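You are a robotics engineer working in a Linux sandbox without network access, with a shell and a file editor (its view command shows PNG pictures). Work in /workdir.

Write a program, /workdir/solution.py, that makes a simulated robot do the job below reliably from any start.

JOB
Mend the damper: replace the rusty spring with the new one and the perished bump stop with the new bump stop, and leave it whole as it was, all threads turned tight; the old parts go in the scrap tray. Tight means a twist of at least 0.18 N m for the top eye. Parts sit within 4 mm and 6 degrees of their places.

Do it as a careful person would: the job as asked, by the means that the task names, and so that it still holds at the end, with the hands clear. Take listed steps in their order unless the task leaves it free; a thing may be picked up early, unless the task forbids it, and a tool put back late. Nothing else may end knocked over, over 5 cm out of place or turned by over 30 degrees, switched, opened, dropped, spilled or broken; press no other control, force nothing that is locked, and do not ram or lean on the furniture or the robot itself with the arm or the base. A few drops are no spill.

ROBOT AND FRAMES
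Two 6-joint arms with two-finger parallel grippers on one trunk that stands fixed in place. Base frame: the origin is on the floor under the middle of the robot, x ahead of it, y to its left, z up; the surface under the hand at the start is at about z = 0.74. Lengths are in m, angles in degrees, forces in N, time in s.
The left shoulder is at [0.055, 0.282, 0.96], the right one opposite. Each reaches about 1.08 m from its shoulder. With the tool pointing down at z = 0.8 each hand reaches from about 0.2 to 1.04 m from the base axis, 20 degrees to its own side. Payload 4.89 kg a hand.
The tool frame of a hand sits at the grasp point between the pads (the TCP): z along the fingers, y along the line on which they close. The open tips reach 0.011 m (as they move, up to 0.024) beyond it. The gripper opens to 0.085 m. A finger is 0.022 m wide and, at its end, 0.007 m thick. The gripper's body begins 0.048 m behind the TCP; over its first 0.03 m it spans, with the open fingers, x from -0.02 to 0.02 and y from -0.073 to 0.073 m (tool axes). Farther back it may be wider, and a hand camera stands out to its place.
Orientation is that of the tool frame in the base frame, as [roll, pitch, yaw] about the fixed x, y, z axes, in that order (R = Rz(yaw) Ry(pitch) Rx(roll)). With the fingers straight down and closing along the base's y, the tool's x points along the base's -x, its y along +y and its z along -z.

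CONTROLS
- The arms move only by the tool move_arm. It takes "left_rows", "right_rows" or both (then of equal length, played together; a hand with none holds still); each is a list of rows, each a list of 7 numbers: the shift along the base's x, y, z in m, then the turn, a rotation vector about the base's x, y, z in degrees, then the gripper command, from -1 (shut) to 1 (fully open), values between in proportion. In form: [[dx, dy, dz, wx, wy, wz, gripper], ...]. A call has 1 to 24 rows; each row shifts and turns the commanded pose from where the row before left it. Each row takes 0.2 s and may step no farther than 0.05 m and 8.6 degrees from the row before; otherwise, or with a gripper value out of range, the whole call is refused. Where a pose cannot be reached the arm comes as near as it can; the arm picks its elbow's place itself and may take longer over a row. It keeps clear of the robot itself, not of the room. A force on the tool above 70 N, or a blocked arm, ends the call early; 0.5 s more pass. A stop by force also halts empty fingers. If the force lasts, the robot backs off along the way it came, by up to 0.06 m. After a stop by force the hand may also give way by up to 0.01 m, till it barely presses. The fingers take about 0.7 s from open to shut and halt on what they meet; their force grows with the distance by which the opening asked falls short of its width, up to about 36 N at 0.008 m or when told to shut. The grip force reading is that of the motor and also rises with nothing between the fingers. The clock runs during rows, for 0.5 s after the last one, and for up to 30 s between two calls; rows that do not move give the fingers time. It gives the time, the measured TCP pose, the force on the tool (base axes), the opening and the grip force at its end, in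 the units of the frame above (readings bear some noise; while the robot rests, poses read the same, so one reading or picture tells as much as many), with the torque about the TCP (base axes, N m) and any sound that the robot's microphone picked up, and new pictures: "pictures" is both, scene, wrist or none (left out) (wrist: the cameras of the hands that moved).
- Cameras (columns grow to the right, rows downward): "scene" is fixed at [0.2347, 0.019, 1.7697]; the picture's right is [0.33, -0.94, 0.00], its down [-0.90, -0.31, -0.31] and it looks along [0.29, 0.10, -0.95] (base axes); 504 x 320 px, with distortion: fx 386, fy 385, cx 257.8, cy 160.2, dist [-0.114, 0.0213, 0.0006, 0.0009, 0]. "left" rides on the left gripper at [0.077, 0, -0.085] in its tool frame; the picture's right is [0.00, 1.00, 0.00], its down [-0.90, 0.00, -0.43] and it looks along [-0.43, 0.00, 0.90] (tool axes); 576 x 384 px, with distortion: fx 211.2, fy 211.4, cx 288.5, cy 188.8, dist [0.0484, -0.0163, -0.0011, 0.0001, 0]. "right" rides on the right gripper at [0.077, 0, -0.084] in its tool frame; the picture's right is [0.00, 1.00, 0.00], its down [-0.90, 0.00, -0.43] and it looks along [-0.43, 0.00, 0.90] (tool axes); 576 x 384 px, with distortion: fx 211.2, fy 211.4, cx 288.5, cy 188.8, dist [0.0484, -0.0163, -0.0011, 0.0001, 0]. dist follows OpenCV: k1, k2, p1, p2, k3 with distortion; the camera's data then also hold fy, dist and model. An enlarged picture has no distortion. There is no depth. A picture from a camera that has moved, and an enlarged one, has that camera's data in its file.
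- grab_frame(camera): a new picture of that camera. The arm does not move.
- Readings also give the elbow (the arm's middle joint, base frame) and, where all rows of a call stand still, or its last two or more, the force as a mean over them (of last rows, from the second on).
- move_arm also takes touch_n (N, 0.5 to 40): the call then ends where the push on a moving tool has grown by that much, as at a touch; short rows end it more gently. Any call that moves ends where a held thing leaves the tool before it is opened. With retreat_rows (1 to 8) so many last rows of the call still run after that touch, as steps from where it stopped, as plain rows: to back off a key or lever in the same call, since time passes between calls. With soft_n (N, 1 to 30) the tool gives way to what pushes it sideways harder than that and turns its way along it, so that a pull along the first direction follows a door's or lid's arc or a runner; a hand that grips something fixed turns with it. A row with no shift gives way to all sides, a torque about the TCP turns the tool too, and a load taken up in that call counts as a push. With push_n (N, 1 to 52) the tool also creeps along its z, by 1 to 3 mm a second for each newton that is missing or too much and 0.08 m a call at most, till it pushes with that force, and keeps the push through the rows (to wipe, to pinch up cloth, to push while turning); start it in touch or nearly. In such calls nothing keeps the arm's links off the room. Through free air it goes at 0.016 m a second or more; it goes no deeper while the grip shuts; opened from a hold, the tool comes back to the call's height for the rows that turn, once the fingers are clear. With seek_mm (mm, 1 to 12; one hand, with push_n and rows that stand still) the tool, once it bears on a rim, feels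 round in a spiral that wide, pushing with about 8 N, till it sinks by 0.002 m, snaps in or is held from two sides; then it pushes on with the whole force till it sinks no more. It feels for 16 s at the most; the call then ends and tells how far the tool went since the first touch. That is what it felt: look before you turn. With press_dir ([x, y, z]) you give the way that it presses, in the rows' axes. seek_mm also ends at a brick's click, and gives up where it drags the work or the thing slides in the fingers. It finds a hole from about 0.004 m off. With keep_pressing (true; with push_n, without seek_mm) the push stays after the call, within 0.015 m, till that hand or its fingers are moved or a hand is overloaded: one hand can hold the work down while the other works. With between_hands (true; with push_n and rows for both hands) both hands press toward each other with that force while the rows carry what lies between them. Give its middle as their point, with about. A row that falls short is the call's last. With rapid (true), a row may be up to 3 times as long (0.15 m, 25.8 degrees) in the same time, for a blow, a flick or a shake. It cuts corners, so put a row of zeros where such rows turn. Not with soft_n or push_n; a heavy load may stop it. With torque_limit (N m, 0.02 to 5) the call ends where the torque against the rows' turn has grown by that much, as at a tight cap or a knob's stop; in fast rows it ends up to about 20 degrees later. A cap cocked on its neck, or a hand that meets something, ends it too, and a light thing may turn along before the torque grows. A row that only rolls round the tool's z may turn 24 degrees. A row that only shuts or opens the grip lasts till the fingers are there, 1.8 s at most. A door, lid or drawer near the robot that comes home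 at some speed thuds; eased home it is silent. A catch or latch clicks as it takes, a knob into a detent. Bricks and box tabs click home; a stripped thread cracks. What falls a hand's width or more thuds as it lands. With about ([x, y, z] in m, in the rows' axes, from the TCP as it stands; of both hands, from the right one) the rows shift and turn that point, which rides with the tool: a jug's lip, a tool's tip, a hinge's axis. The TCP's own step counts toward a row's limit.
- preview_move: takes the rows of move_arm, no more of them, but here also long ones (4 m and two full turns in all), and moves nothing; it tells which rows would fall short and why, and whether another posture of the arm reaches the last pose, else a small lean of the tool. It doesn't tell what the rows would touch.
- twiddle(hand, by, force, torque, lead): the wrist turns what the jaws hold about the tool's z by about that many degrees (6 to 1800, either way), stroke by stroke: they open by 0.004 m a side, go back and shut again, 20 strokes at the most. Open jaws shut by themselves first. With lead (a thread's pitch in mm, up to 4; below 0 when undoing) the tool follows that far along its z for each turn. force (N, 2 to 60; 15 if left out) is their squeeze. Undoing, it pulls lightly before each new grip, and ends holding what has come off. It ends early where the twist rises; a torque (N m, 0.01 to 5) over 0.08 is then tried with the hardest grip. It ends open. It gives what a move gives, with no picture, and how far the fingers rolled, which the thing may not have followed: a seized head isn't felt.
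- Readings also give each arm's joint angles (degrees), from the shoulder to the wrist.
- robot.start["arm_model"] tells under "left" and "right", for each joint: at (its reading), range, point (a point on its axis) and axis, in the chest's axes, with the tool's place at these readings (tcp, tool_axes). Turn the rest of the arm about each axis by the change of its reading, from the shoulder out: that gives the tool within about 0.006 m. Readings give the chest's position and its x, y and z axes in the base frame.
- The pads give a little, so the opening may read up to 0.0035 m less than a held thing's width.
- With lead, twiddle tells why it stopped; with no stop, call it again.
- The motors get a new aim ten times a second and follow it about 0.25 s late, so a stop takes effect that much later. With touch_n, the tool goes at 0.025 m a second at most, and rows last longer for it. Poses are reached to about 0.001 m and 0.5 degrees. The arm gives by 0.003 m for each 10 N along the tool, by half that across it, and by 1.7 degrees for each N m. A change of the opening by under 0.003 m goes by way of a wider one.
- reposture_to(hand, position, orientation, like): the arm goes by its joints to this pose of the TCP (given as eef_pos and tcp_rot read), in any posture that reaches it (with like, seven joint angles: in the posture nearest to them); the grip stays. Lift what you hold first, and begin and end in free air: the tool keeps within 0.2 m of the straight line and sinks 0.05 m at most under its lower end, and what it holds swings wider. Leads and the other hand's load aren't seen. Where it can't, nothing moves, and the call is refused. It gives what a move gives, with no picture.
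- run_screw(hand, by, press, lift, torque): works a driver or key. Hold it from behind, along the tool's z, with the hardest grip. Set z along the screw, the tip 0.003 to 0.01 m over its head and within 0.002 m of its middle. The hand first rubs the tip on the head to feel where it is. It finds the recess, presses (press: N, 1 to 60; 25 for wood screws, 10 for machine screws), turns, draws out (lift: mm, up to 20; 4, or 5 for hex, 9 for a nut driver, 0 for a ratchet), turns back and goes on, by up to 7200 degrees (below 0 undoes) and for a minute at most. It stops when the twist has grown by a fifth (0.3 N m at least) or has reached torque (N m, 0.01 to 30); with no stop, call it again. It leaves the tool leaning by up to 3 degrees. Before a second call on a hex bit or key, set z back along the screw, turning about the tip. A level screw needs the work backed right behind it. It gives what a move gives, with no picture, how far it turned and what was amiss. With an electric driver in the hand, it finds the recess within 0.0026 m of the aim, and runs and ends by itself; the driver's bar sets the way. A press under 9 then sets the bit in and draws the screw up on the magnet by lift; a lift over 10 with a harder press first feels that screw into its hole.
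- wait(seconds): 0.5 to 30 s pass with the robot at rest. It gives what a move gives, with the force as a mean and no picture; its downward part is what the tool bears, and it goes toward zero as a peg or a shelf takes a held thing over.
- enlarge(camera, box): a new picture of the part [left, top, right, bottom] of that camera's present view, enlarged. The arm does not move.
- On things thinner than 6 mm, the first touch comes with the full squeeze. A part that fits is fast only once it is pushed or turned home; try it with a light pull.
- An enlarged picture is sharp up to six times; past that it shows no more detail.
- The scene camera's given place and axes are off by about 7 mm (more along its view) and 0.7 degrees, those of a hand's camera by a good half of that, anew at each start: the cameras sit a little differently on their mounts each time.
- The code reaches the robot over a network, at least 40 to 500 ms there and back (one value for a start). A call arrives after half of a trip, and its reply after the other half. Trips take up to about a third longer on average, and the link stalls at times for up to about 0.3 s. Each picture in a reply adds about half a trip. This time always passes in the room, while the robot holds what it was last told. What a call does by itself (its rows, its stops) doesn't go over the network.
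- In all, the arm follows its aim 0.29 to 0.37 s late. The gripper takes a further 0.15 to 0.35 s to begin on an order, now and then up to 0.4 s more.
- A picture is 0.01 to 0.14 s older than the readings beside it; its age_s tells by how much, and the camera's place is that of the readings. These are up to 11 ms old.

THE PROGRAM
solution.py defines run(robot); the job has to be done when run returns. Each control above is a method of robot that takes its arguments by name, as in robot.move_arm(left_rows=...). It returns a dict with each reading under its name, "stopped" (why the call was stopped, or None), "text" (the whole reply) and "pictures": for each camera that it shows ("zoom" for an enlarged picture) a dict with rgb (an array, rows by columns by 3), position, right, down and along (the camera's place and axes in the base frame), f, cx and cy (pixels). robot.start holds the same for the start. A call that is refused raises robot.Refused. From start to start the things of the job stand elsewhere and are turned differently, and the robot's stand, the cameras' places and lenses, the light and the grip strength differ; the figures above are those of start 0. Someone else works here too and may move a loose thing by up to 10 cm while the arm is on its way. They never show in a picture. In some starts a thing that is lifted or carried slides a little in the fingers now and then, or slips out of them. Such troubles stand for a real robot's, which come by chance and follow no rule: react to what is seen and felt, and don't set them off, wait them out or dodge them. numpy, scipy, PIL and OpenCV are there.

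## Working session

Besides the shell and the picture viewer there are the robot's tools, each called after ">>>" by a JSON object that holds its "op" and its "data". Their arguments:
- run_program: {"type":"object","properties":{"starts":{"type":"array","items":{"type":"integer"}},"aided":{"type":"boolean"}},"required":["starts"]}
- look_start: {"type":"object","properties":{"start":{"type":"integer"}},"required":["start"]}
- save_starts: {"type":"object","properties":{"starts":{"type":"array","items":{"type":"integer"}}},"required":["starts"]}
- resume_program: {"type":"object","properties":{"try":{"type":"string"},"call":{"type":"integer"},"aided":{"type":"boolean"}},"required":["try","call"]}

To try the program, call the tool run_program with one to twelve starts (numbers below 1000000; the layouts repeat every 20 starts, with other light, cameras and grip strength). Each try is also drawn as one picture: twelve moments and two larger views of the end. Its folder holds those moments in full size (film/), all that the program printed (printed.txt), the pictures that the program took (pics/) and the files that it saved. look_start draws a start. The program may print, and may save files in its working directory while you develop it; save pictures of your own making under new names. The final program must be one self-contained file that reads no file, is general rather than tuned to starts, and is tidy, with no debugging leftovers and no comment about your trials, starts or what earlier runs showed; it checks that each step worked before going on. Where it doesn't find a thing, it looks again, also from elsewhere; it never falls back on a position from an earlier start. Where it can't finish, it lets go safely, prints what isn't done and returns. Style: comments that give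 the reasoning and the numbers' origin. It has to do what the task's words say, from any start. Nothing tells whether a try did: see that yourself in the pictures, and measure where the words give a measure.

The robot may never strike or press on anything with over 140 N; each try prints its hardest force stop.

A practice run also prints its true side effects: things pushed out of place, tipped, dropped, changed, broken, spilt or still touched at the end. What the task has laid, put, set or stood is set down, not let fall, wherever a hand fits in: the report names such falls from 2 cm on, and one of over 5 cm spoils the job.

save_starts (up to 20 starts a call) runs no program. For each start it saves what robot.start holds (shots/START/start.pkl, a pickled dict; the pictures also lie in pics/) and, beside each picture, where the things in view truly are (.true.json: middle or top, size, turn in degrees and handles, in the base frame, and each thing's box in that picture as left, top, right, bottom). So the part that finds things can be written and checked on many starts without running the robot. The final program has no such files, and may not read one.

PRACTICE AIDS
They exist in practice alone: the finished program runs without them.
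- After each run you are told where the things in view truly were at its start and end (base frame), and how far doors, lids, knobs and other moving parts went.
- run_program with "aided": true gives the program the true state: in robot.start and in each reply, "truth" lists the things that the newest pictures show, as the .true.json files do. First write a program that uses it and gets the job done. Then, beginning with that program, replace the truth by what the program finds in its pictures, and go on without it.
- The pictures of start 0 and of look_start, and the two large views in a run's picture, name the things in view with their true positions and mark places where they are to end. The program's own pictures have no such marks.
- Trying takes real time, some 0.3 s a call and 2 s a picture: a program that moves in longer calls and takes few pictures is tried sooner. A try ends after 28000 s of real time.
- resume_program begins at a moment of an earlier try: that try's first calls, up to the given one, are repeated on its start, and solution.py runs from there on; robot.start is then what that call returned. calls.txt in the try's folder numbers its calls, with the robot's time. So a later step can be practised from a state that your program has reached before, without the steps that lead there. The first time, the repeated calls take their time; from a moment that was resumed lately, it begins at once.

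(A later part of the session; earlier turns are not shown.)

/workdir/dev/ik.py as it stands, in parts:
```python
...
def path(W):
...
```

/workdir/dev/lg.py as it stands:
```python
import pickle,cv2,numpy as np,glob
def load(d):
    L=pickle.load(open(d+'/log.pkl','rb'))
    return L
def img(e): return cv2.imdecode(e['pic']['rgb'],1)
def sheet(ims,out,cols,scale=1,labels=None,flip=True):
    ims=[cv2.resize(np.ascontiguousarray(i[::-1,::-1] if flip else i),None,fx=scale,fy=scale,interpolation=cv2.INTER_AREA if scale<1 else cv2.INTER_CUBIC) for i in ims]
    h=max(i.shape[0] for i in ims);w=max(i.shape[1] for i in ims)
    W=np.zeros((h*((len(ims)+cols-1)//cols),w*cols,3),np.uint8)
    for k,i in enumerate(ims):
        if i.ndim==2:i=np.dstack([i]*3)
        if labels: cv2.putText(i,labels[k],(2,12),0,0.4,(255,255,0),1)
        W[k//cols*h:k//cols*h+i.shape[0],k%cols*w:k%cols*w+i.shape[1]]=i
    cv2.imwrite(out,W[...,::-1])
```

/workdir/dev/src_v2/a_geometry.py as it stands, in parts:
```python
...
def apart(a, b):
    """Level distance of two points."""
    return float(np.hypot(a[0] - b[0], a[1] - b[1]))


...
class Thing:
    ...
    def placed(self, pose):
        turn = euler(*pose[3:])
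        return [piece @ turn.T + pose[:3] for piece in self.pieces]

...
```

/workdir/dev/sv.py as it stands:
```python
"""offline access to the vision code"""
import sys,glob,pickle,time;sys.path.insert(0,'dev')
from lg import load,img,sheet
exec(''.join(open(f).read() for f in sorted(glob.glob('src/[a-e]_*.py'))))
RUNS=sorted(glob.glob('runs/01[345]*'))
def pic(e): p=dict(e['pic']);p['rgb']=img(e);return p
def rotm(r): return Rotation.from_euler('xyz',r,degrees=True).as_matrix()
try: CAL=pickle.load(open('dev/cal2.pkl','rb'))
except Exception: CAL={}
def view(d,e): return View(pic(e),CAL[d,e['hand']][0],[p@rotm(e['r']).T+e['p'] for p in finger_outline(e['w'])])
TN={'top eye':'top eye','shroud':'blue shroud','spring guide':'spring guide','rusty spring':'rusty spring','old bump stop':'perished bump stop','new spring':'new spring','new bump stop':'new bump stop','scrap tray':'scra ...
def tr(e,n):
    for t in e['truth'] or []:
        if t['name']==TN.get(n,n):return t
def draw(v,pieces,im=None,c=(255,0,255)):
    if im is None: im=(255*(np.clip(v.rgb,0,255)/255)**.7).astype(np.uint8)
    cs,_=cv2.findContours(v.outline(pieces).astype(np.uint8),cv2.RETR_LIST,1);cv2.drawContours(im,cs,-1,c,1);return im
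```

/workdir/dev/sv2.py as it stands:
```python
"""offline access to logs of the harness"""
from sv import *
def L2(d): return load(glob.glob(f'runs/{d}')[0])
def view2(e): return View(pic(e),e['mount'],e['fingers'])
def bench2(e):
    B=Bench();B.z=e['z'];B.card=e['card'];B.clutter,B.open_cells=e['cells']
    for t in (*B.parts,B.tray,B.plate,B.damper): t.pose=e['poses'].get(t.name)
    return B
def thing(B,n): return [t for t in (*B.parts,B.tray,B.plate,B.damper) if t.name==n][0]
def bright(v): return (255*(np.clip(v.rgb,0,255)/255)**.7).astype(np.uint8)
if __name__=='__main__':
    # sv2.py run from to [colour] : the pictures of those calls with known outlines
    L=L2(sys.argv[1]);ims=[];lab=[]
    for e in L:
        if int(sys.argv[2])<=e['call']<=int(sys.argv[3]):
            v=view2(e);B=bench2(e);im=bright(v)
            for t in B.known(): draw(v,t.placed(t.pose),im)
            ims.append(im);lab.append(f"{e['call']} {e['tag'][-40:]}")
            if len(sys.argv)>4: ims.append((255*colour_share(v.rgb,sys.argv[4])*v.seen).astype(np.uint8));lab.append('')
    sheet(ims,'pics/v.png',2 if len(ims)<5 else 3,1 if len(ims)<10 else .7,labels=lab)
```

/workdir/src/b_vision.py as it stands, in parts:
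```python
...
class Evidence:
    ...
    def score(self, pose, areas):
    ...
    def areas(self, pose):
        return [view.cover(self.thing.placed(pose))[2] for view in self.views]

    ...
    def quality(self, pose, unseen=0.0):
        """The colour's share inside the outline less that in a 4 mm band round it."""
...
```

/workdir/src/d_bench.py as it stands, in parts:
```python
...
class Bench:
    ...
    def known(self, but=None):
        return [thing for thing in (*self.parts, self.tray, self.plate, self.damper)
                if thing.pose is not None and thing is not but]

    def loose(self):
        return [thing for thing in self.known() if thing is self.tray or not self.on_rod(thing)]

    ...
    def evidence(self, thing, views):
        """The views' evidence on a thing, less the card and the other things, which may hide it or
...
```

```bash
cd /workdir && for s in 0 1 4 8; do echo == $s; grep -A22 -m1 "FORCED" runs/021_start$s/out.txt | cut -c1-190; done
```

```text
== 0
 214.6 #130   FORCED DROP top eye from [-0.1  0.7] to [ -78.8 -162.1] row 0 of 5 D [555.9  85.6]
Going on after a setback: the top eye was dropped.
 225.3 #136     candidates top eye 0.2500 0.2700 ->  [[303.0, -196.0, 176.0, 86.0, 0.0]] true [0.305, -0.19, 0.753] 
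 233.1 #140    search right top eye -> True err [1.  0.7 0.1] rest [86.  0.] tilt 86 yaw 0.6 q 0.70@86 0.63@94 0.60@86 
 233.1 #141    choose right top eye -> G([ 322.8 -189.5  766.8] y-0 t-45 o45 d41 p0)  
 243.0 #146    refit top eye 0.0080 0.2700 ->  err [-3.3  0.7  0.1] rest [86.  0.] tilt 86 yaw -0.4 
 254.7 #154   take right top eye ->  w 0.018 
 254.7 #155   choose right top eye -> G([508.3 -54.4 778.8] y0 t41 o41 d0 p1)  
 285.6 #169   search right top eye -> True err [0.6 0.9 0.1] rest [0. 0.] tilt 0 yaw 1.8 q 0.80@0 0.80@0 0.48@94 
 292.5 #173    search right top eye -> True err [0.5 0.9 0.1] rest [0. 0.] tilt 0 yaw 1.9 q 0.80@0 0.80@0 0.48@94 
 292.5 #174    choose right top eye -> G([522.5 -54.1 770.1] y2 t0 o45 d0 p1)  
 301.8 #180    refit top eye 0.0080 0.2700 ->  err [0.8 0.7 0.1] rest [0. 0.] tilt 0 yaw 0.4 
 313.5 #188   take right top eye ->  w 0.0178 
 319.7 #191   >> heard: thud
 319.7 #191   FORCED DROP top eye from [-124.7  -85. ] to [0. 0.] row 0 of 4 D [555.9  85.6]
Going on after a setback: the top eye was dropped.
 331.7 #200   feel_top right top eye 0.0030 ->   
 338.8 #204     candidates top eye 0.2500 0.2700 ->  [] true [0.421, -0.186, 0.753] 
 345.3 #208     candidates top eye 0.2500 0.2700 ->  [] true [0.421, -0.186, 0.753] 
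 352.8 #212     candidates top eye 0.2500 0.2700 ->  [] true [0.421, -0.186, 0.753] 
 364.7 #217     candidates top eye 0.2500 0.2700 ->  [] true [0.421, -0.186, 0.753] 
 376.1 #222     candidates top eye 0.2500 0.2700 ->  [[421.0, -185.0, 77.0, 86.0, 0.0], [718.0, -243.0, 178.0, 86.0, 0.0], [592.0, -249.0, 127.0, 0.0, 0.0]] true [0.421, -0.186, 0.753] 
 384.2 #226    search right top eye -> True err [2.3 1.  0.1] rest [86.  0.] tilt 86 yaw -3.6 q 0.73@86 0.73@86 0.69@86 cpu 3.3
== 1
 238.5 #140   FORCED DROP top eye from [-1.8 -1.6] to [-125.5 -189.9] row 1 of 6 D [555.4 -65. ]
Going on after a setback: the top eye was dropped.
 250.2 #146     candidates top eye 0.2500 0.2700 ->  [[256.0, -106.0, 1.0, 86.0, 0.0], [192.0, -249.0, 102.0, 0.0, 0.0]] true [0.255, -0.106, 0.75] 
 258.4 #150    search right top eye -> True err [ 0.1 -0.3  0.6] rest [94. 90.] tilt 94 yaw -87.9 q 0.62@94 0.57@86 0.47@0 
 258.4 #151    choose right top eye -> G([ 271.9 -105.4  766.8] y3 t-45 o49 d45 p0)  
 272.4 #159    refit top eye 0.0080 0.2700 ->  err [-0.7 -0.   0.6] rest [94. 90.] tilt 94 yaw -86.7 
 284.5 #167   take right top eye ->  w 0.0271 
 284.5 #168   choose right top eye -> G([ 409.2 -110.   778.6] y0 t45 o45 d0 p1)  
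 318.0 #184   search right top eye -> True err [0.5 0.3 0.1] rest [0. 0.] tilt 0 yaw 1.0 q 0.67@0 0.67@0 0.45@94 
 325.2 #188    search right top eye -> True err [ 0.6 -0.2  0.1] rest [0. 0.] tilt 0 yaw 1.7 q 0.68@0 0.67@0 0.45@94 
 325.2 #189    choose right top eye -> G([ 424.6 -111.2  770.1] y92 t0 o45 d0 p1)  
 337.0 #197    refit top eye 0.0080 0.2700 ->  err [0.6 0.  0.1] rest [0. 0.] tilt 0 yaw -0.6 
 350.2 #205   take right top eye ->  w 0.0176 
 356.4 #208   >> heard: thud
 356.4 #208   FORCED DROP top eye from [-124.9  -64.5] to [0. 0.] row 0 of 4 D [555.4 -65. ]
Going on after a setback: the top eye was dropped.
 367.9 #216   feel_top right top eye 0.0030 ->   
 375.3 #220     candidates top eye 0.2500 0.2700 ->  [[454.0, -144.0, 246.0, 86.0, 0.0]] true [0.454, -0.145, 0.753] 
 383.1 #224    search right top eye -> True err [0.9 0.1 0.1] rest [86.  0.] tilt 86 yaw 1.2 q 0.74@86 0.74@86 0.68@86 
 383.1 #225    choose right top eye -> G([ 449.4 -158.2  768.3] y67 t30 o45 d-56 p0)  
 394.6 #232    refit top eye 0.0080 0.2700 ->  NONE err [0.9 0.1 0.1] rest [86.  0.] tilt 86 yaw 1.2 
Going on after a setback: the top eye is no longer where it was.
 412.9 #239    search right top eye -> True err [ 0.9 -0.   0.1] rest [86.  0.] tilt 86 yaw 0.1 q 0.74@86 0.74@86 0.68@86 
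== 4
 199.4 #112   FORCED DROP top eye from [0.2 0.8] to [ 10.5 -51. ] row 0 of 2 D [555.2  35.8]
Going on after a setback: the top eye was dropped.
 210.6 #118     candidates top eye 0.2500 0.2700 ->  [[638.0, 106.0, 264.0, 86.0, 0.0]] true [0.637, 0.106, 0.75] 
 218.0 #122    search right top eye -> True err [ 0.4 -0.4  0.6] rest [94. 90.] tilt 94 yaw -89.0 q 0.65@94 0.57@86 0.57@86 
 218.0 #123    choose right top eye -> G([639.5  96.2 768. ] y-21 t-15 o78 d-15 p0)  
 229.3 #129    refit top eye 0.0080 0.2700 ->  err [ 0.4 -0.   0.6] rest [94. 90.] tilt 94 yaw 89.9 
 236.3 #133    MOVED top eye [0.637, 0.106, 0.75] [0.632, 0.099, 0.75] tilt 94
 238.9 #134   take right top eye ->  w 0.0435 
 238.9 #135   choose right top eye -> G([377.1  15.5 768. ] y-90 t-15 o74 d0 p1)  
 270.6 #150   search right top eye -> True err [ 0.1 -1.2  0.6] rest [94. 90.] tilt 94 yaw 88.9 q 0.58@94 0.55@86 0.55@86 
 277.6 #154    search right top eye -> True err [ 0.4 -1.   0.6] rest [94. 90.] tilt 94 yaw 89.4 q 0.58@94 0.58@94 0.55@86 
 277.6 #155    choose right top eye -> G([363.1  21.6 768.3] y5 t30 o49 d-60 p0)  
 288.1 #160    refit top eye 0.0080 0.2700 ->  NONE err [ 0.4 -1.   0.6] rest [94. 90.] tilt 94 yaw 89.4 
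Going on after a setback: the top eye is no longer where it was.
 306.6 #167    search right top eye -> True err [ 0.3 -1.4  0.6] rest [94. 90.] tilt 94 yaw 89.3 q 0.58@94 0.58@94 0.55@86 
 306.6 #168    choose right top eye -> G([363.   21.3 768.3] y5 t30 o49 d-60 p0)  
 317.8 #174    refit top eye 0.0080 0.2700 ->  NONE err [ 0.3 -1.4  0.6] rest [94. 90.] tilt 94 yaw 89.3 
Going on after a setback: the top eye is no longer where it was.
 336.4 #181    search right top eye -> True err [ 0.2 -1.2  0.6] rest [94. 90.] tilt 94 yaw 89.2 q 0.58@94 0.58@94 0.55@86 
 336.4 #182    choose right top eye -> G([362.9  21.5 768.3] y5 t30 o49 d-60 p0)  
 347.5 #188    refit top eye 0.0080 0.2700 ->  NONE err [ 0.2 -1.2  0.6] rest [94. 90.] tilt 94 yaw 89.2 
Going on after a setback: the top eye is no longer where it was.
 365.9 #195    search right top eye -> True err [ 0.2 -1.2  0.6] rest [94. 90.] tilt 94 yaw 88.9 q 0.58@94 0.55@86 0.55@86 
== 8
 243.7 #138   FORCED DROP top eye from [-1.3  0.2] to [ -24.4 -117.5] row 0 of 3 D [605.7 -16.2]
Going on after a setback: the top eye was dropped.
 255.3 #144     candidates top eye 0.2500 0.2700 ->  [[476.0, -82.0, 111.0, 94.0, 90.0], [638.0, -343.0, 11.0, 0.0, 0.0]] true [0.475, -0.082, 0.75] 
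 263.4 #148    search right top eye -> True err [ 0.4 -0.4  0.6] rest [94. 90.] tilt 94 yaw -88.6 q 0.61@94 0.61@94 0.58@86 
 263.4 #149    choose right top eye -> G([469.3 -66.7 766.8] y111 t-45 o49 d45 p0)  
 278.0 #157    refit top eye 0.0080 0.2700 ->  err [ 0.9 -0.5  0.6] rest [94. 90.] tilt 94 yaw -86.1 
 293.2 #167   take right top eye ->  w 0.0269 
 293.2 #168   choose right top eye -> G([459.4  -6.2 778.6] y0 t45 o45 d0 p1)  
 330.4 #184   search right top eye -> True err [ 0.7 -0.7  0.1] rest [0. 0.] tilt 0 yaw -9.1 q 0.64@0 0.63@0 0.43@94 
 337.6 #188    search right top eye -> True err [ 0.9 -0.7  0.1] rest [0. 0.] tilt 0 yaw -8.9 q 0.64@0 0.64@0 0.44@94 
 337.6 #189    choose right top eye -> G([475.9  -5.7 770.1] y-100 t0 o45 d0 p1)  
 348.9 #196    refit top eye 0.0080 0.2700 ->  err [ 0.6 -0.5  0.1] rest [0. 0.] tilt 0 yaw -6.8 
 359.8 #202   take right top eye ->  w 0.0176 
 367.1 #205   >> heard: thud
 367.1 #205   FORCED DROP top eye from [ -63.9 -168.6] to [0. 0.] row 0 of 5 D [605.7 -16.2]
Going on after a setback: the top eye was dropped.
 380.3 #214   feel_top right top eye 0.0030 ->   
 388.0 #218     candidates top eye 0.2500 0.2700 ->  [[446.0, -135.0, 327.0, 86.0, 0.0]] true [0.447, -0.134, 0.753] 
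 396.2 #222    search right top eye -> True err [ 0.5 -0.6  0.1] rest [86.  0.] tilt 86 yaw -2.2 q 0.70@86 0.70@86 0.61@94 
 396.2 #223    choose right top eye -> G([ 461.1 -144.5  766.8] y-36 t-45 o45 d41 p0)  
 409.4 #231    refit top eye 0.0080 0.2700 ->  err [-2.   1.5  0.1] rest [86.  0.] tilt 86 yaw 0.0 
 423.9 #241   take right top eye ->  w 0.0181 
 423.9 #242   choose right top eye -> G([463.1  -6.2 778.8] y0 t41 o41 d0 p1)  
```

```bash
cd /workdir && python dev/sv2.py 021_start4 154 160 steel; for s in 0 1 3 4 6 8 9 11; do echo == $s; grep -E "FORCED|search right top" runs/021_start$s/out.txt | grep -A1 FORCED | grep -v "^--" | cut -c1-150;  grep -m1 -B2 "no longer" runs/021_start$s/out.txt | cut -c1-150; done
```

```text
== 0
 214.6 #130   FORCED DROP top eye from [-0.1  0.7] to [ -78.8 -162.1] row 0 of 5 D [555.9  85.6]
 233.1 #140    search right top eye -> True err [1.  0.7 0.1] rest [86.  0.] tilt 86 yaw 0.6 q 0.70@86 0.63@94 0.60@86 
 319.7 #191   FORCED DROP top eye from [-124.7  -85. ] to [0. 0.] row 0 of 4 D [555.9  85.6]
 384.2 #226    search right top eye -> True err [2.3 1.  0.1] rest [86.  0.] tilt 86 yaw -3.6 q 0.73@86 0.73@86 0.69@86 cpu 3.3
 384.2 #227    choose right top eye -> G([ 426.9 -171.1  768.3] y-105 t30 o45 d-56 p0)  
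 395.0 #233    refit top eye 0.0080 0.2700 ->  NONE err [2.3 1.  0.1] rest [86.  0.] tilt 86 yaw -3.6 
Going on after a setback: the top eye is no longer where it was.
== 1
 238.5 #140   FORCED DROP top eye from [-1.8 -1.6] to [-125.5 -189.9] row 1 of 6 D [555.4 -65. ]
 258.4 #150    search right top eye -> True err [ 0.1 -0.3  0.6] rest [94. 90.] tilt 94 yaw -87.9 q 0.62@94 0.57@86 0.47@0 
 356.4 #208   FORCED DROP top eye from [-124.9  -64.5] to [0. 0.] row 0 of 4 D [555.4 -65. ]
 383.1 #224    search right top eye -> True err [0.9 0.1 0.1] rest [86.  0.] tilt 86 yaw 1.2 q 0.74@86 0.74@86 0.68@86 
 512.3 #296   FORCED DROP top eye from [ 38.3 -68.4] to [0. 0.] row 0 of 2 D [555.4 -65. ]
 578.3 #333    search right top eye -> True err [ 2.5 -0.6 -1.9] rest [86.  0.] tilt 112 yaw -0.4 q 0.76@86 0.76@86 0.67@0 cpu 5.0
 383.1 #225    choose right top eye -> G([ 449.4 -158.2  768.3] y67 t30 o45 d-56 p0)  
 394.6 #232    refit top eye 0.0080 0.2700 ->  NONE err [0.9 0.1 0.1] rest [86.  0.] tilt 86 yaw 1.2 
Going on after a setback: the top eye is no longer where it was.
== 3
 194.6 #112   FORCED DROP top eye from [ 0.3 -0.3] to [-37.9 -98.2] row 0 of 3 D [ 605.  -114.1]
 402.4 #213    search right top eye -> False none q 0.04@0 0.02@94 0.01@86 cpu 17.1
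== 4
 199.4 #112   FORCED DROP top eye from [0.2 0.8] to [ 10.5 -51. ] row 0 of 2 D [555.2  35.8]
 218.0 #122    search right top eye -> True err [ 0.4 -0.4  0.6] rest [94. 90.] tilt 94 yaw -89.0 q 0.65@94 0.57@86 0.57@86 
 277.6 #155    choose right top eye -> G([363.1  21.6 768.3] y5 t30 o49 d-60 p0)  
 288.1 #160    refit top eye 0.0080 0.2700 ->  NONE err [ 0.4 -1.   0.6] rest [94. 90.] tilt 94 yaw 89.4 
Going on after a setback: the top eye is no longer where it was.
== 6
 239.9 #126   FORCED DROP top eye from [-0.4 -0.6] to [  28.7 -139.1] row 1 of 4 D [604.7 -15.2]
 261.0 #136    search right top eye -> True err [-0.1  0.4 -0. ] rest [0. 0.] tilt 0 yaw 2.0 q 0.77@0 0.69@0 0.49@94 
 296.1 #156   FORCED DROP top eye from [ -12.4 -176. ] to [0. 0.] row 2 of 5 D [604.7 -15.2]
 360.5 #188    search right top eye -> True err [-0.6  0.5  0.5] rest [94. 90.] tilt 94 yaw 89.9 q 0.66@94 0.57@86 0.48@86 cpu 4.0
 434.6 #227    choose right top eye -> G([451.8 -49.  768.2] y6 t30 o49 d-60 p0)  
 448.1 #233    refit top eye 0.0080 0.2700 ->  NONE err [-1.  -0.6  0.5] rest [94. 90.] tilt 94 yaw 88.7 
Going on after a setback: the top eye is no longer where it was.
== 8
 243.7 #138   FORCED DROP top eye from [-1.3  0.2] to [ -24.4 -117.5] row 0 of 3 D [605.7 -16.2]
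 263.4 #148    search right top eye -> True err [ 0.4 -0.4  0.6] rest [94. 90.] tilt 94 yaw -88.6 q 0.61@94 0.61@94 0.58@86 
 367.1 #205   FORCED DROP top eye from [ -63.9 -168.6] to [0. 0.] row 0 of 5 D [605.7 -16.2]
 396.2 #222    search right top eye -> True err [ 0.5 -0.6  0.1] rest [86.  0.] tilt 86 yaw -2.2 q 0.70@86 0.70@86 0.61@94 
 494.7 #279   FORCED DROP top eye from [ -73.5 -141.1] to [0. 0.] row 1 of 4 D [605.7 -16.2]
 522.9 #296    search right top eye -> True err [ 0.3 -0.7  0.6] rest [94. 90.] tilt 94 yaw -88.4 q 0.64@94 0.62@86 0.45@86 
 522.9 #297    choose right top eye -> G([ 581.  -116.   768.3] y93 t30 o49 d-60 p0)  
 540.0 #306    refit top eye 0.0080 0.2700 ->  NONE err [ 0.3 -0.7  0.6] rest [94. 90.] tilt 94 yaw -88.4 
Going on after a setback: the top eye is no longer where it was.
== 9
 233.9 #128   FORCED DROP top eye from [0.3 0.3] to [ -93.6 -114.6] row 1 of 4 D [554.5  34.9]
 253.4 #138    search right top eye -> True err [-0.8 -0.3 -0.1] rest [0. 0.] tilt 0 yaw -0.5 q 0.73@0 0.70@0 0.48@94 
 281.8 #154   FORCED DROP top eye from [-108.8 -186. ] to [0. 0.] row 0 of 6 D [554.5  34.9]
 308.6 #169    search right top eye -> True err [-0.4 -0.4 -0.1] rest [0. 0.] tilt 0 yaw 0.3 q 0.77@0 0.70@0 0.50@94 
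 335.1 #184   FORCED DROP top eye from [-82.9 -96.5] to [0. 0.] row 0 of 4 D [554.5  34.9]
 368.9 #202    search right top eye -> True err [ 0.  -0.5  0.4] rest [94. 90.] tilt 94 yaw 85.9 q 0.57@94 0.55@86 0.39@86 
 856.0 #445   FORCED DROP top eye from [-15.5 -91.5] to [0. 0.] row 0 of 3 D [554.5  34.9]
 880.1 #459    search right top eye -> True err [-0.8 -0.1 -0.1] rest [0. 0.] tilt 0 yaw -0.9 q 0.70@0 0.65@0 0.57@94 
 995.3 #521   FORCED DROP top eye from [-16.5 -66.9] to [0. 0.] row 0 of 2 D [554.5  34.9]
1023.9 #538    search right top eye -> True err [-0.6 -0.9 -0.1] rest [86.  0.] tilt 86 yaw -0.7 q 0.71@86 0.63@86 0.63@86 
 497.5 #270    choose right top eye -> G([ 526.1 -105.1  768.1] y1 t30 o49 d-60 p0)  
 511.1 #278    refit top eye 0.0080 0.2700 ->  NONE err [-0.6 -0.9  0.4] rest [94. 90.] tilt 94 yaw -89.3 
Going on after a setback: the top eye is no longer where it was.
== 11
 202.9 #115   FORCED DROP top eye from [-0.7  0.1] to [ -27.9 -174.5] row 0 of 5 D [ 604.8 -115.1]
 221.7 #125    search right top eye -> True err [-0.1  0.2  0.2] rest [94. 90.] tilt 94 yaw -89.5 q 0.57@94 0.51@86 0.51@86 
 308.6 #177   FORCED DROP top eye from [  -1.  -111.5] to [0. 0.] row 0 of 3 D [ 604.8 -115.1]
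 332.8 #191    search right top eye -> True err [-0.4 -0.  -0.3] rest [0. 0.] tilt 0 yaw 3.2 q 0.74@0 0.67@0 0.44@94 
 414.9 #239   FORCED DROP top eye from [ -61.3 -101.1] to [0. 0.] row 0 of 3 D [ 604.8 -115.1]
 438.7 #253    search right top eye -> True err [0.1 0.1 0.2] rest [94. 90.] tilt 94 yaw 88.6 q 0.62@94 0.56@86 0.56@86 
 496.5 #284    choose right top eye -> G([ 619.5 -277.3  767.9] y108 t30 o49 d-60 p0)  
 508.0 #290    refit top eye 0.0080 0.2700 ->  NONE err [-0.9  0.3  0.2] rest [94. 90.] tilt 94 yaw -89.1 
Going on after a setback: the top eye is no longer where it was.
```

View /workdir/pics/v.png

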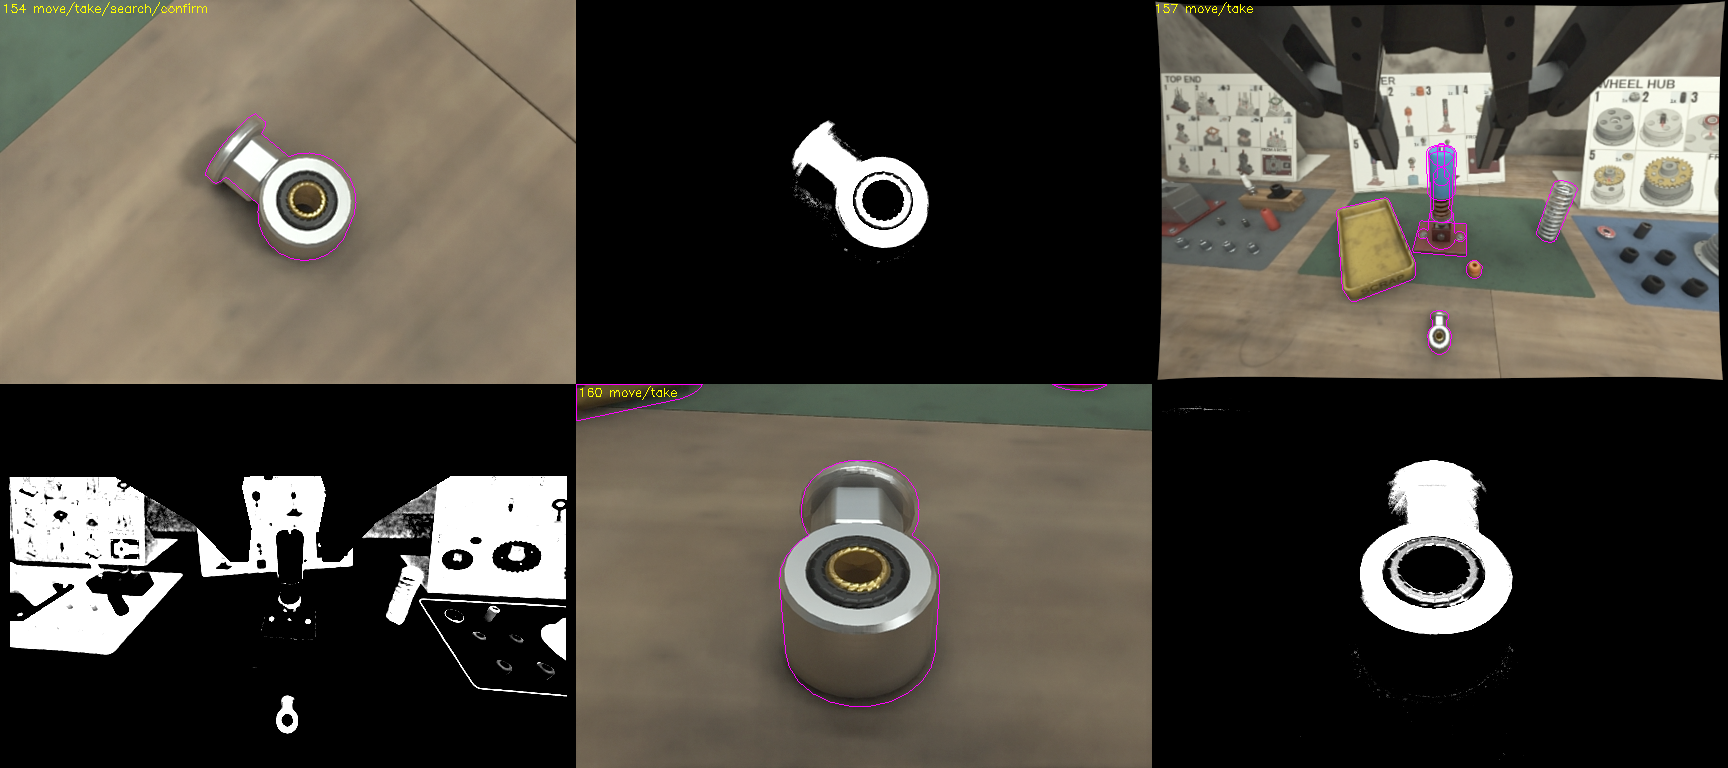

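```bash
cd /workdir && cat dev/sv.py | head -40 && cat > dev/t_refit.py <<'E'
import sys;sys.path.insert(0,'dev')
from sv2 import *
TN={'top eye':'top eye','shroud':'blue shroud','spring guide':'spring guide','rusty spring':'rusty spring','old bump stop':'perished bump stop','new spring':'new spring','new bump stop':'new bump stop'}
def fit(ev,pose,pull):
    th=ev.thing;shows=th.keyed or pose[4]%180
    steps=np.diag([.004,.004,0,12,0,0])[[0,1,3] if shows else [0,1]];areas=ev.areas(pose);mix=np.zeros(len(steps))
    for size in (1,.3):
        sx=mix+size*np.vstack([np.zeros(len(steps)),np.eye(len(steps))])
        mix=minimize(lambda m:pull*m@m-ev.score(pose+m@steps,areas),sx[0],method='Nelder-Mead',options=dict(initial_simplex=sx,xatol=.02,fatol=1e-3)).x
    return pose+mix@steps
done=set()
for d in sys.argv[1:]:
    for e in L2(d):
        if e['tag']!='move/take' or e['p'][2]>.95: continue
        B=bench2(e);v=view2(e)
        th=min(B.loose(),key=lambda t:apart(t.pose,e['p'])+(t is B.tray))
        t=[t for t in e['truth'] if t['name']==TN[th.name]]
        key=(d,tuple(np.round(th.pose[:2]/.02)),e['pic'].get('dist') is None)
        if not t or key in done: continue
        done.add(key);c=np.array(t[0]['centre']);ev=B.evidence(th,[v]);tilt=np.degrees(np.arccos(-e['axes'][2,2]))
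        s=f"{d[4:]:8s}{e['call']:4d} {th.name[-8:]:8s} rest {th.pose[4]:3.0f} tilt {tilt:3.0f} {'zoom' if key[2] else 'grip'} e0 {apart(th.pose,c)*1e3:4.1f} q0 {ev.quality(th.pose):.2f} |"
        for pull in (0,.004,.01,.025):
            p=fit(ev,th.pose,pull);s+=f" {apart(p,c)*1e3:4.1f} ({ev.quality(p):.2f})"
        print(s)
E
python dev/t_refit.py 021_start0 021_start1 021_start4 021_start6 021_start8 021_start9 020_start10 020_start5
```

```text
"""offline access to the vision code"""
import sys,glob,pickle,time;sys.path.insert(0,'dev')
from lg import load,img,sheet
exec(''.join(open(f).read() for f in sorted(glob.glob('src/[a-e]_*.py'))))
RUNS=sorted(glob.glob('runs/01[345]*'))
def pic(e): p=dict(e['pic']);p['rgb']=img(e);return p
def rotm(r): return Rotation.from_euler('xyz',r,degrees=True).as_matrix()
try: CAL=pickle.load(open('dev/cal2.pkl','rb'))
except Exception: CAL={}
def view(d,e): return View(pic(e),CAL[d,e['hand']][0],[p@rotm(e['r']).T+e['p'] for p in finger_outline(e['w'])])
TN={'top eye':'top eye','shroud':'blue shroud','spring guide':'spring guide','rusty spring':'rusty spring','old bump stop':'perished bump stop','new spring':'new spring','new bump stop':'new bump stop','scrap tray':'scrap tray'}
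def tr(e,n):
    for t in e['truth'] or []:
        if t['name']==TN.get(n,n):return t
def draw(v,pieces,im=None,c=(255,0,255)):
    if im is None: im=(255*(np.clip(v.rgb,0,255)/255)**.7).astype(np.uint8)
    cs,_=cv2.findContours(v.outline(pieces).astype(np.uint8),cv2.RETR_LIST,1);cv2.drawContours(im,cs,-1,c,1);return im
start0   146 top eye  rest  86 tilt  45 zoom e0  1.2 q0 0.78 |  3.4 (0.80)  2.3 (0.79)  0.8 (0.78)  1.1 (0.78)
start0   152 top eye  rest  86 tilt  45 grip e0  3.4 q0 0.79 |  2.6 (0.80)  2.6 (0.80)  2.6 (0.80)  2.8 (0.80)
start0   180 top eye  rest   0 tilt   0 zoom e0  1.0 q0 0.86 |  1.1 (0.86)  0.9 (0.86)  0.9 (0.86)  0.9 (0.86)
start0   186 top eye  rest   0 tilt   0 grip e0  1.1 q0 0.83 |  1.4 (0.83)  1.4 (0.83)  1.3 (0.83)  1.4 (0.83)
start0   233 top eye  rest  86 tilt  30 zoom e0  2.5 q0 0.57 | 12.7 (0.72)  4.5 (0.68)  1.6 (0.66)  0.9 (0.65)
start1   159 top eye  rest  94 tilt  45 zoom e0  0.3 q0 0.65 |  0.7 (0.68)  0.7 (0.68)  0.7 (0.68)  0.7 (0.68)
start1   165 top eye  rest  94 tilt  45 grip e0  0.7 q0 0.75 |  1.0 (0.75)  0.9 (0.75)  0.9 (0.75)  0.9 (0.75)
start1   197 top eye  rest   0 tilt   0 zoom e0  0.7 q0 0.73 |  0.6 (0.73)  0.6 (0.73)  0.6 (0.73)  0.6 (0.73)
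start1   203 top eye  rest   0 tilt   0 grip e0  0.6 q0 0.74 |  0.5 (0.74)  0.7 (0.74)  0.5 (0.74)  0.4 (0.73)
start1   232 top eye  rest  86 tilt  30 zoom e0  0.9 q0 0.59 | 13.2 (0.76)  6.5 (0.72)  3.9 (0.70)  2.1 (0.69)
start1   253 top eye  rest  86 tilt  45 grip e0  2.7 q0 0.81 |  1.5 (0.82)  2.0 (0.82)  2.4 (0.82)  2.6 (0.82)
start1   283 top eye  rest   0 tilt   0 zoom e0  0.7 q0 0.75 |  1.0 (0.77)  1.0 (0.77)  1.0 (0.76)  1.0 (0.76)
start1   291 top eye  rest   0 tilt   0 grip e0  1.0 q0 0.76 |  1.2 (0.78)  1.3 (0.78)  1.2 (0.78)  1.2 (0.78)
start1   342 top eye  rest  86 tilt  45 zoom e0  2.5 q0 0.23 | 16.4 (0.00) 12.9 (0.00)  8.1 (0.00)  4.7 (0.25)
start4   129 top eye  rest  94 tilt  15 zoom e0  0.6 q0 0.64 |  0.4 (0.65)  0.4 (0.65)  0.4 (0.65)  0.4 (0.65)
start4   132 top eye  rest  94 tilt  15 grip e0  0.4 q0 0.68 |  1.2 (0.70)  1.1 (0.70)  1.1 (0.70)  1.0 (0.70)
start4   160 top eye  rest  94 tilt  30 zoom e0  1.1 q0 0.45 | 15.6 (0.50)  6.4 (0.48)  3.3 (0.47)  1.9 (0.46)
start6   145 top eye  rest   0 tilt   0 zoom e0  0.4 q0 0.79 |  1.9 (0.81)  1.9 (0.81)  1.8 (0.81)  0.8 (0.80)
start6   151 top eye  rest   0 tilt   0 grip e0  1.9 q0 0.78 |  2.4 (0.78)  2.5 (0.78)  2.3 (0.78)  2.3 (0.77)
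start6   194 top eye  rest  94 tilt  15 zoom e0  0.7 q0 0.48 |  0.9 (0.56)  0.9 (0.56)  0.9 (0.56)  0.8 (0.56)
start6   203 top eye  rest  94 tilt  15 grip e0  0.9 q0 0.49 |  3.1 (0.53)  2.7 (0.54)  2.5 (0.54)  2.3 (0.54)
start6   233 top eye  rest  94 tilt  30 zoom e0  1.1 q0 0.41 | 15.2 (0.50)  5.4 (0.47)  1.4 (0.45)  0.9 (0.45)
start8   157 top eye  rest  94 tilt  45 zoom e0  0.6 q0 0.70 |  1.0 (0.70)  1.0 (0.70)  1.0 (0.70)  0.9 (0.70)
start8   165 top eye  rest  94 tilt  45 grip e0  1.0 q0 0.71 |  0.9 (0.71)  0.9 (0.71)  1.0 (0.71)  0.9 (0.71)
start8   196 top eye  rest   0 tilt   0 zoom e0  1.1 q0 0.62 |  0.7 (0.64)  0.7 (0.64)  0.8 (0.64)  0.8 (0.64)
start8   200 top eye  rest   0 tilt   0 grip e0  0.7 q0 0.54 |  2.2 (0.54)  0.9 (0.54)  0.8 (0.54)  0.8 (0.54)
start8   231 top eye  rest  86 tilt  45 zoom e0  0.8 q0 0.81 |  2.5 (0.83)  1.9 (0.83)  0.4 (0.83)  0.2 (0.83)
start8   239 top eye  rest  86 tilt  45 grip e0  2.5 q0 0.84 |  0.7 (0.87)  0.8 (0.87)  0.9 (0.86)  1.2 (0.87)
start8   306 top eye  rest  94 tilt  30 zoom e0  0.8 q0 0.40 | 17.3 (0.40)  3.5 (0.40)  1.3 (0.41)  0.7 (0.41)
start9   146 top eye  rest   0 tilt   0 zoom e0  0.8 q0 0.74 |  0.5 (0.75)  0.5 (0.75)  0.5 (0.75)  0.5 (0.75)
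start9   149 top eye  rest   0 tilt   0 grip e0  0.5 q0 0.74 |  1.5 (0.75)  0.9 (0.75)  0.8 (0.74)  0.9 (0.75)
start9   176 top eye  rest   0 tilt   0 zoom e0  0.6 q0 0.79 |  0.6 (0.79)  0.4 (0.79)  0.3 (0.79)  0.4 (0.79)
start9   179 top eye  rest   0 tilt   0 grip e0  0.6 q0 0.82 |  0.7 (0.82)  0.6 (0.82)  0.6 (0.83)  0.7 (0.82)
start9   209 top eye  rest  94 tilt  30 zoom e0  0.5 q0 0.62 |  0.8 (0.63)  0.6 (0.63)  0.3 (0.63)  0.1 (0.63)
start9   213 top eye  rest  94 tilt  30 grip e0  0.8 q0 0.66 |  0.4 (0.67)  0.4 (0.67)  0.4 (0.67)  0.5 (0.67)
start9   243 top eye  rest  94 tilt   0 zoom e0  1.0 q0 0.65 |  0.3 (0.67)  0.4 (0.67)  0.4 (0.67)  0.5 (0.67)
start9   249 top eye  rest  94 tilt   0 grip e0  0.3 q0 0.64 |  0.4 (0.65)  0.4 (0.65)  0.4 (0.65)  0.2 (0.65)
start9   466 top eye  rest   0 tilt  30 zoom e0  0.8 q0 0.57 |  2.5 (0.00)  2.4 (0.00)  2.3 (0.00)  1.3 (0.65)
start9   475 top eye  rest   0 tilt  30 grip e0  2.5 q0 0.00 |  3.7 (0.00)  3.7 (0.00)  3.3 (0.00)  3.2 (0.00)
start9   545 top eye  rest  86 tilt  15 zoom e0  1.0 q0 0.56 |  0.9 (0.57)  1.1 (0.57)  0.9 (0.57)  0.7 (0.57)
start9   550 top eye  rest  86 tilt  15 grip e0  0.9 q0 0.53 |  2.7 (0.53)  2.6 (0.53)  2.4 (0.53)  2.1 (0.53)
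start10  236 ump stop rest   0 tilt   0 zoom e0  1.2 q0 0.89 |  0.7 (0.92)  0.7 (0.92)  0.7 (0.92)  0.8 (0.92)
start10  239 ump stop rest   0 tilt   0 grip e0  0.7 q0 0.88 |  0.6 (0.88)  0.6 (0.88)  0.6 (0.88)  0.6 (0.88)
start10  267 w spring rest   0 tilt   0 zoom e0  0.4 q0 0.91 |  0.9 (0.91)  0.8 (0.91)  0.7 (0.91)  0.6 (0.91)
start10  273 w spring rest   0 tilt   0 grip e0  0.9 q0 0.81 |  1.1 (0.83)  0.8 (0.83)  0.5 (0.83)  0.1 (0.82)
start10  299 ng guide rest   0 tilt   0 zoom e0  1.5 q0 0.85 |  1.2 (0.86)  1.2 (0.86)  1.2 (0.86)  1.2 (0.86)
start10  302 ng guide rest   0 tilt   0 grip e0  1.2 q0 0.79 |  1.3 (0.79)  1.2 (0.79)  1.2 (0.79)  1.2 (0.79)
start10  327 shroud   rest   0 tilt   0 zoom e0 93.3 q0 -0.00 |  1.9 (0.94) 93.0 (-0.00) 93.1 (-0.00) 93.2 (-0.00)
start10  348 shroud   rest   0 tilt   0 zoom e0  1.2 q0 0.87 |  0.8 (0.87)  0.9 (0.87)  1.0 (0.87)  0.9 (0.87)
start10  352 shroud   rest   0 tilt   0 grip e0  0.8 q0 0.80 |  1.1 (0.82)  1.2 (0.81)  1.1 (0.81)  0.8 (0.81)
start10  378 top eye  rest   0 tilt   0 zoom e0  0.4 q0 0.64 |  1.1 (0.65)  0.8 (0.65)  0.7 (0.65)  0.6 (0.65)
start10  383 top eye  rest   0 tilt   0 grip e0  1.1 q0 0.45 |  1.3 (0.45)  0.5 (0.45)  0.6 (0.45)  0.8 (0.45)
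start5   249 ump stop rest   0 tilt   0 zoom e0  0.7 q0 0.92 |  0.8 (0.92)  0.8 (0.92)  0.8 (0.92)  0.8 (0.92)
start5   256 ump stop rest   0 tilt   0 grip e0  0.8 q0 0.93 |  0.2 (0.94)  0.2 (0.94)  0.2 (0.95)  0.3 (0.94)
start5   283 w spring rest   0 tilt   0 zoom e0  0.3 q0 0.93 |  0.5 (0.95)  0.5 (0.95)  0.5 (0.95)  0.4 (0.95)
start5   289 w spring rest   0 tilt   0 grip e0  0.5 q0 0.85 |  2.0 (0.86)  1.5 (0.86)  1.2 (0.85)  0.7 (0.85)
start5   317 ng guide rest   0 tilt   0 zoom e0  1.1 q0 0.84 |  1.6 (0.88)  1.6 (0.88)  1.6 (0.88)  1.6 (0.89)
start5   326 ng guide rest   0 tilt   0 grip e0  1.6 q0 0.85 |  2.3 (0.85)  2.3 (0.85)  2.2 (0.85)  2.2 (0.85)
start5   354 shroud   rest   0 tilt   0 zoom e0  1.5 q0 0.75 |  3.5 (0.76)  2.2 (0.76)  1.8 (0.76)  1.8 (0.76)
start5   358 shroud   rest   0 tilt   0 grip e0  3.5 q0 0.86 |  4.9 (0.89)  4.8 (0.89)  4.6 (0.89)  4.2 (0.88)
start5   390 top eye  rest   0 tilt   0 zoom e0  0.5 q0 0.63 |  0.6 (0.63)  0.6 (0.63)  0.5 (0.63)  0.5 (0.63)
start5   393 top eye  rest   0 tilt   0 grip e0  0.6 q0 0.51 |  0.8 (0.51)  0.8 (0.50)  0.8 (0.51)  0.8 (0.50)
```

```bash
cd /workdir && cat > /tmp/t.py <<'E'
import sys;sys.path.insert(0,'dev')
from sv2 import *
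ims=[];lab=[]
for d,calls in (('020_start5',[236]),('020_start10',None),('021_start1',[333,342]),('021_start9',[466])):
    L=L2(d)
    if calls is None: calls=[[e['call'] for e in L if e['tag'].startswith('check_tray')][-1]]
    for e in L:
        if e['call'] in calls:
            v=view2(e);B=bench2(e);im=bright(v)
            for t in B.known(): 
                if t.name=='top eye':draw(v,t.placed(t.pose),im)
            ims.append(im);lab.append(d+str(e['call']))
L=L2('020_start14')
e=[e for e in L if e['call']==181][0];ims.append(bright(view2(e)));lab.append('grey')
sheet(ims,'pics/v.png',3,1,labels=lab)
E
python /tmp/t.py
```

```text
(no output)
```

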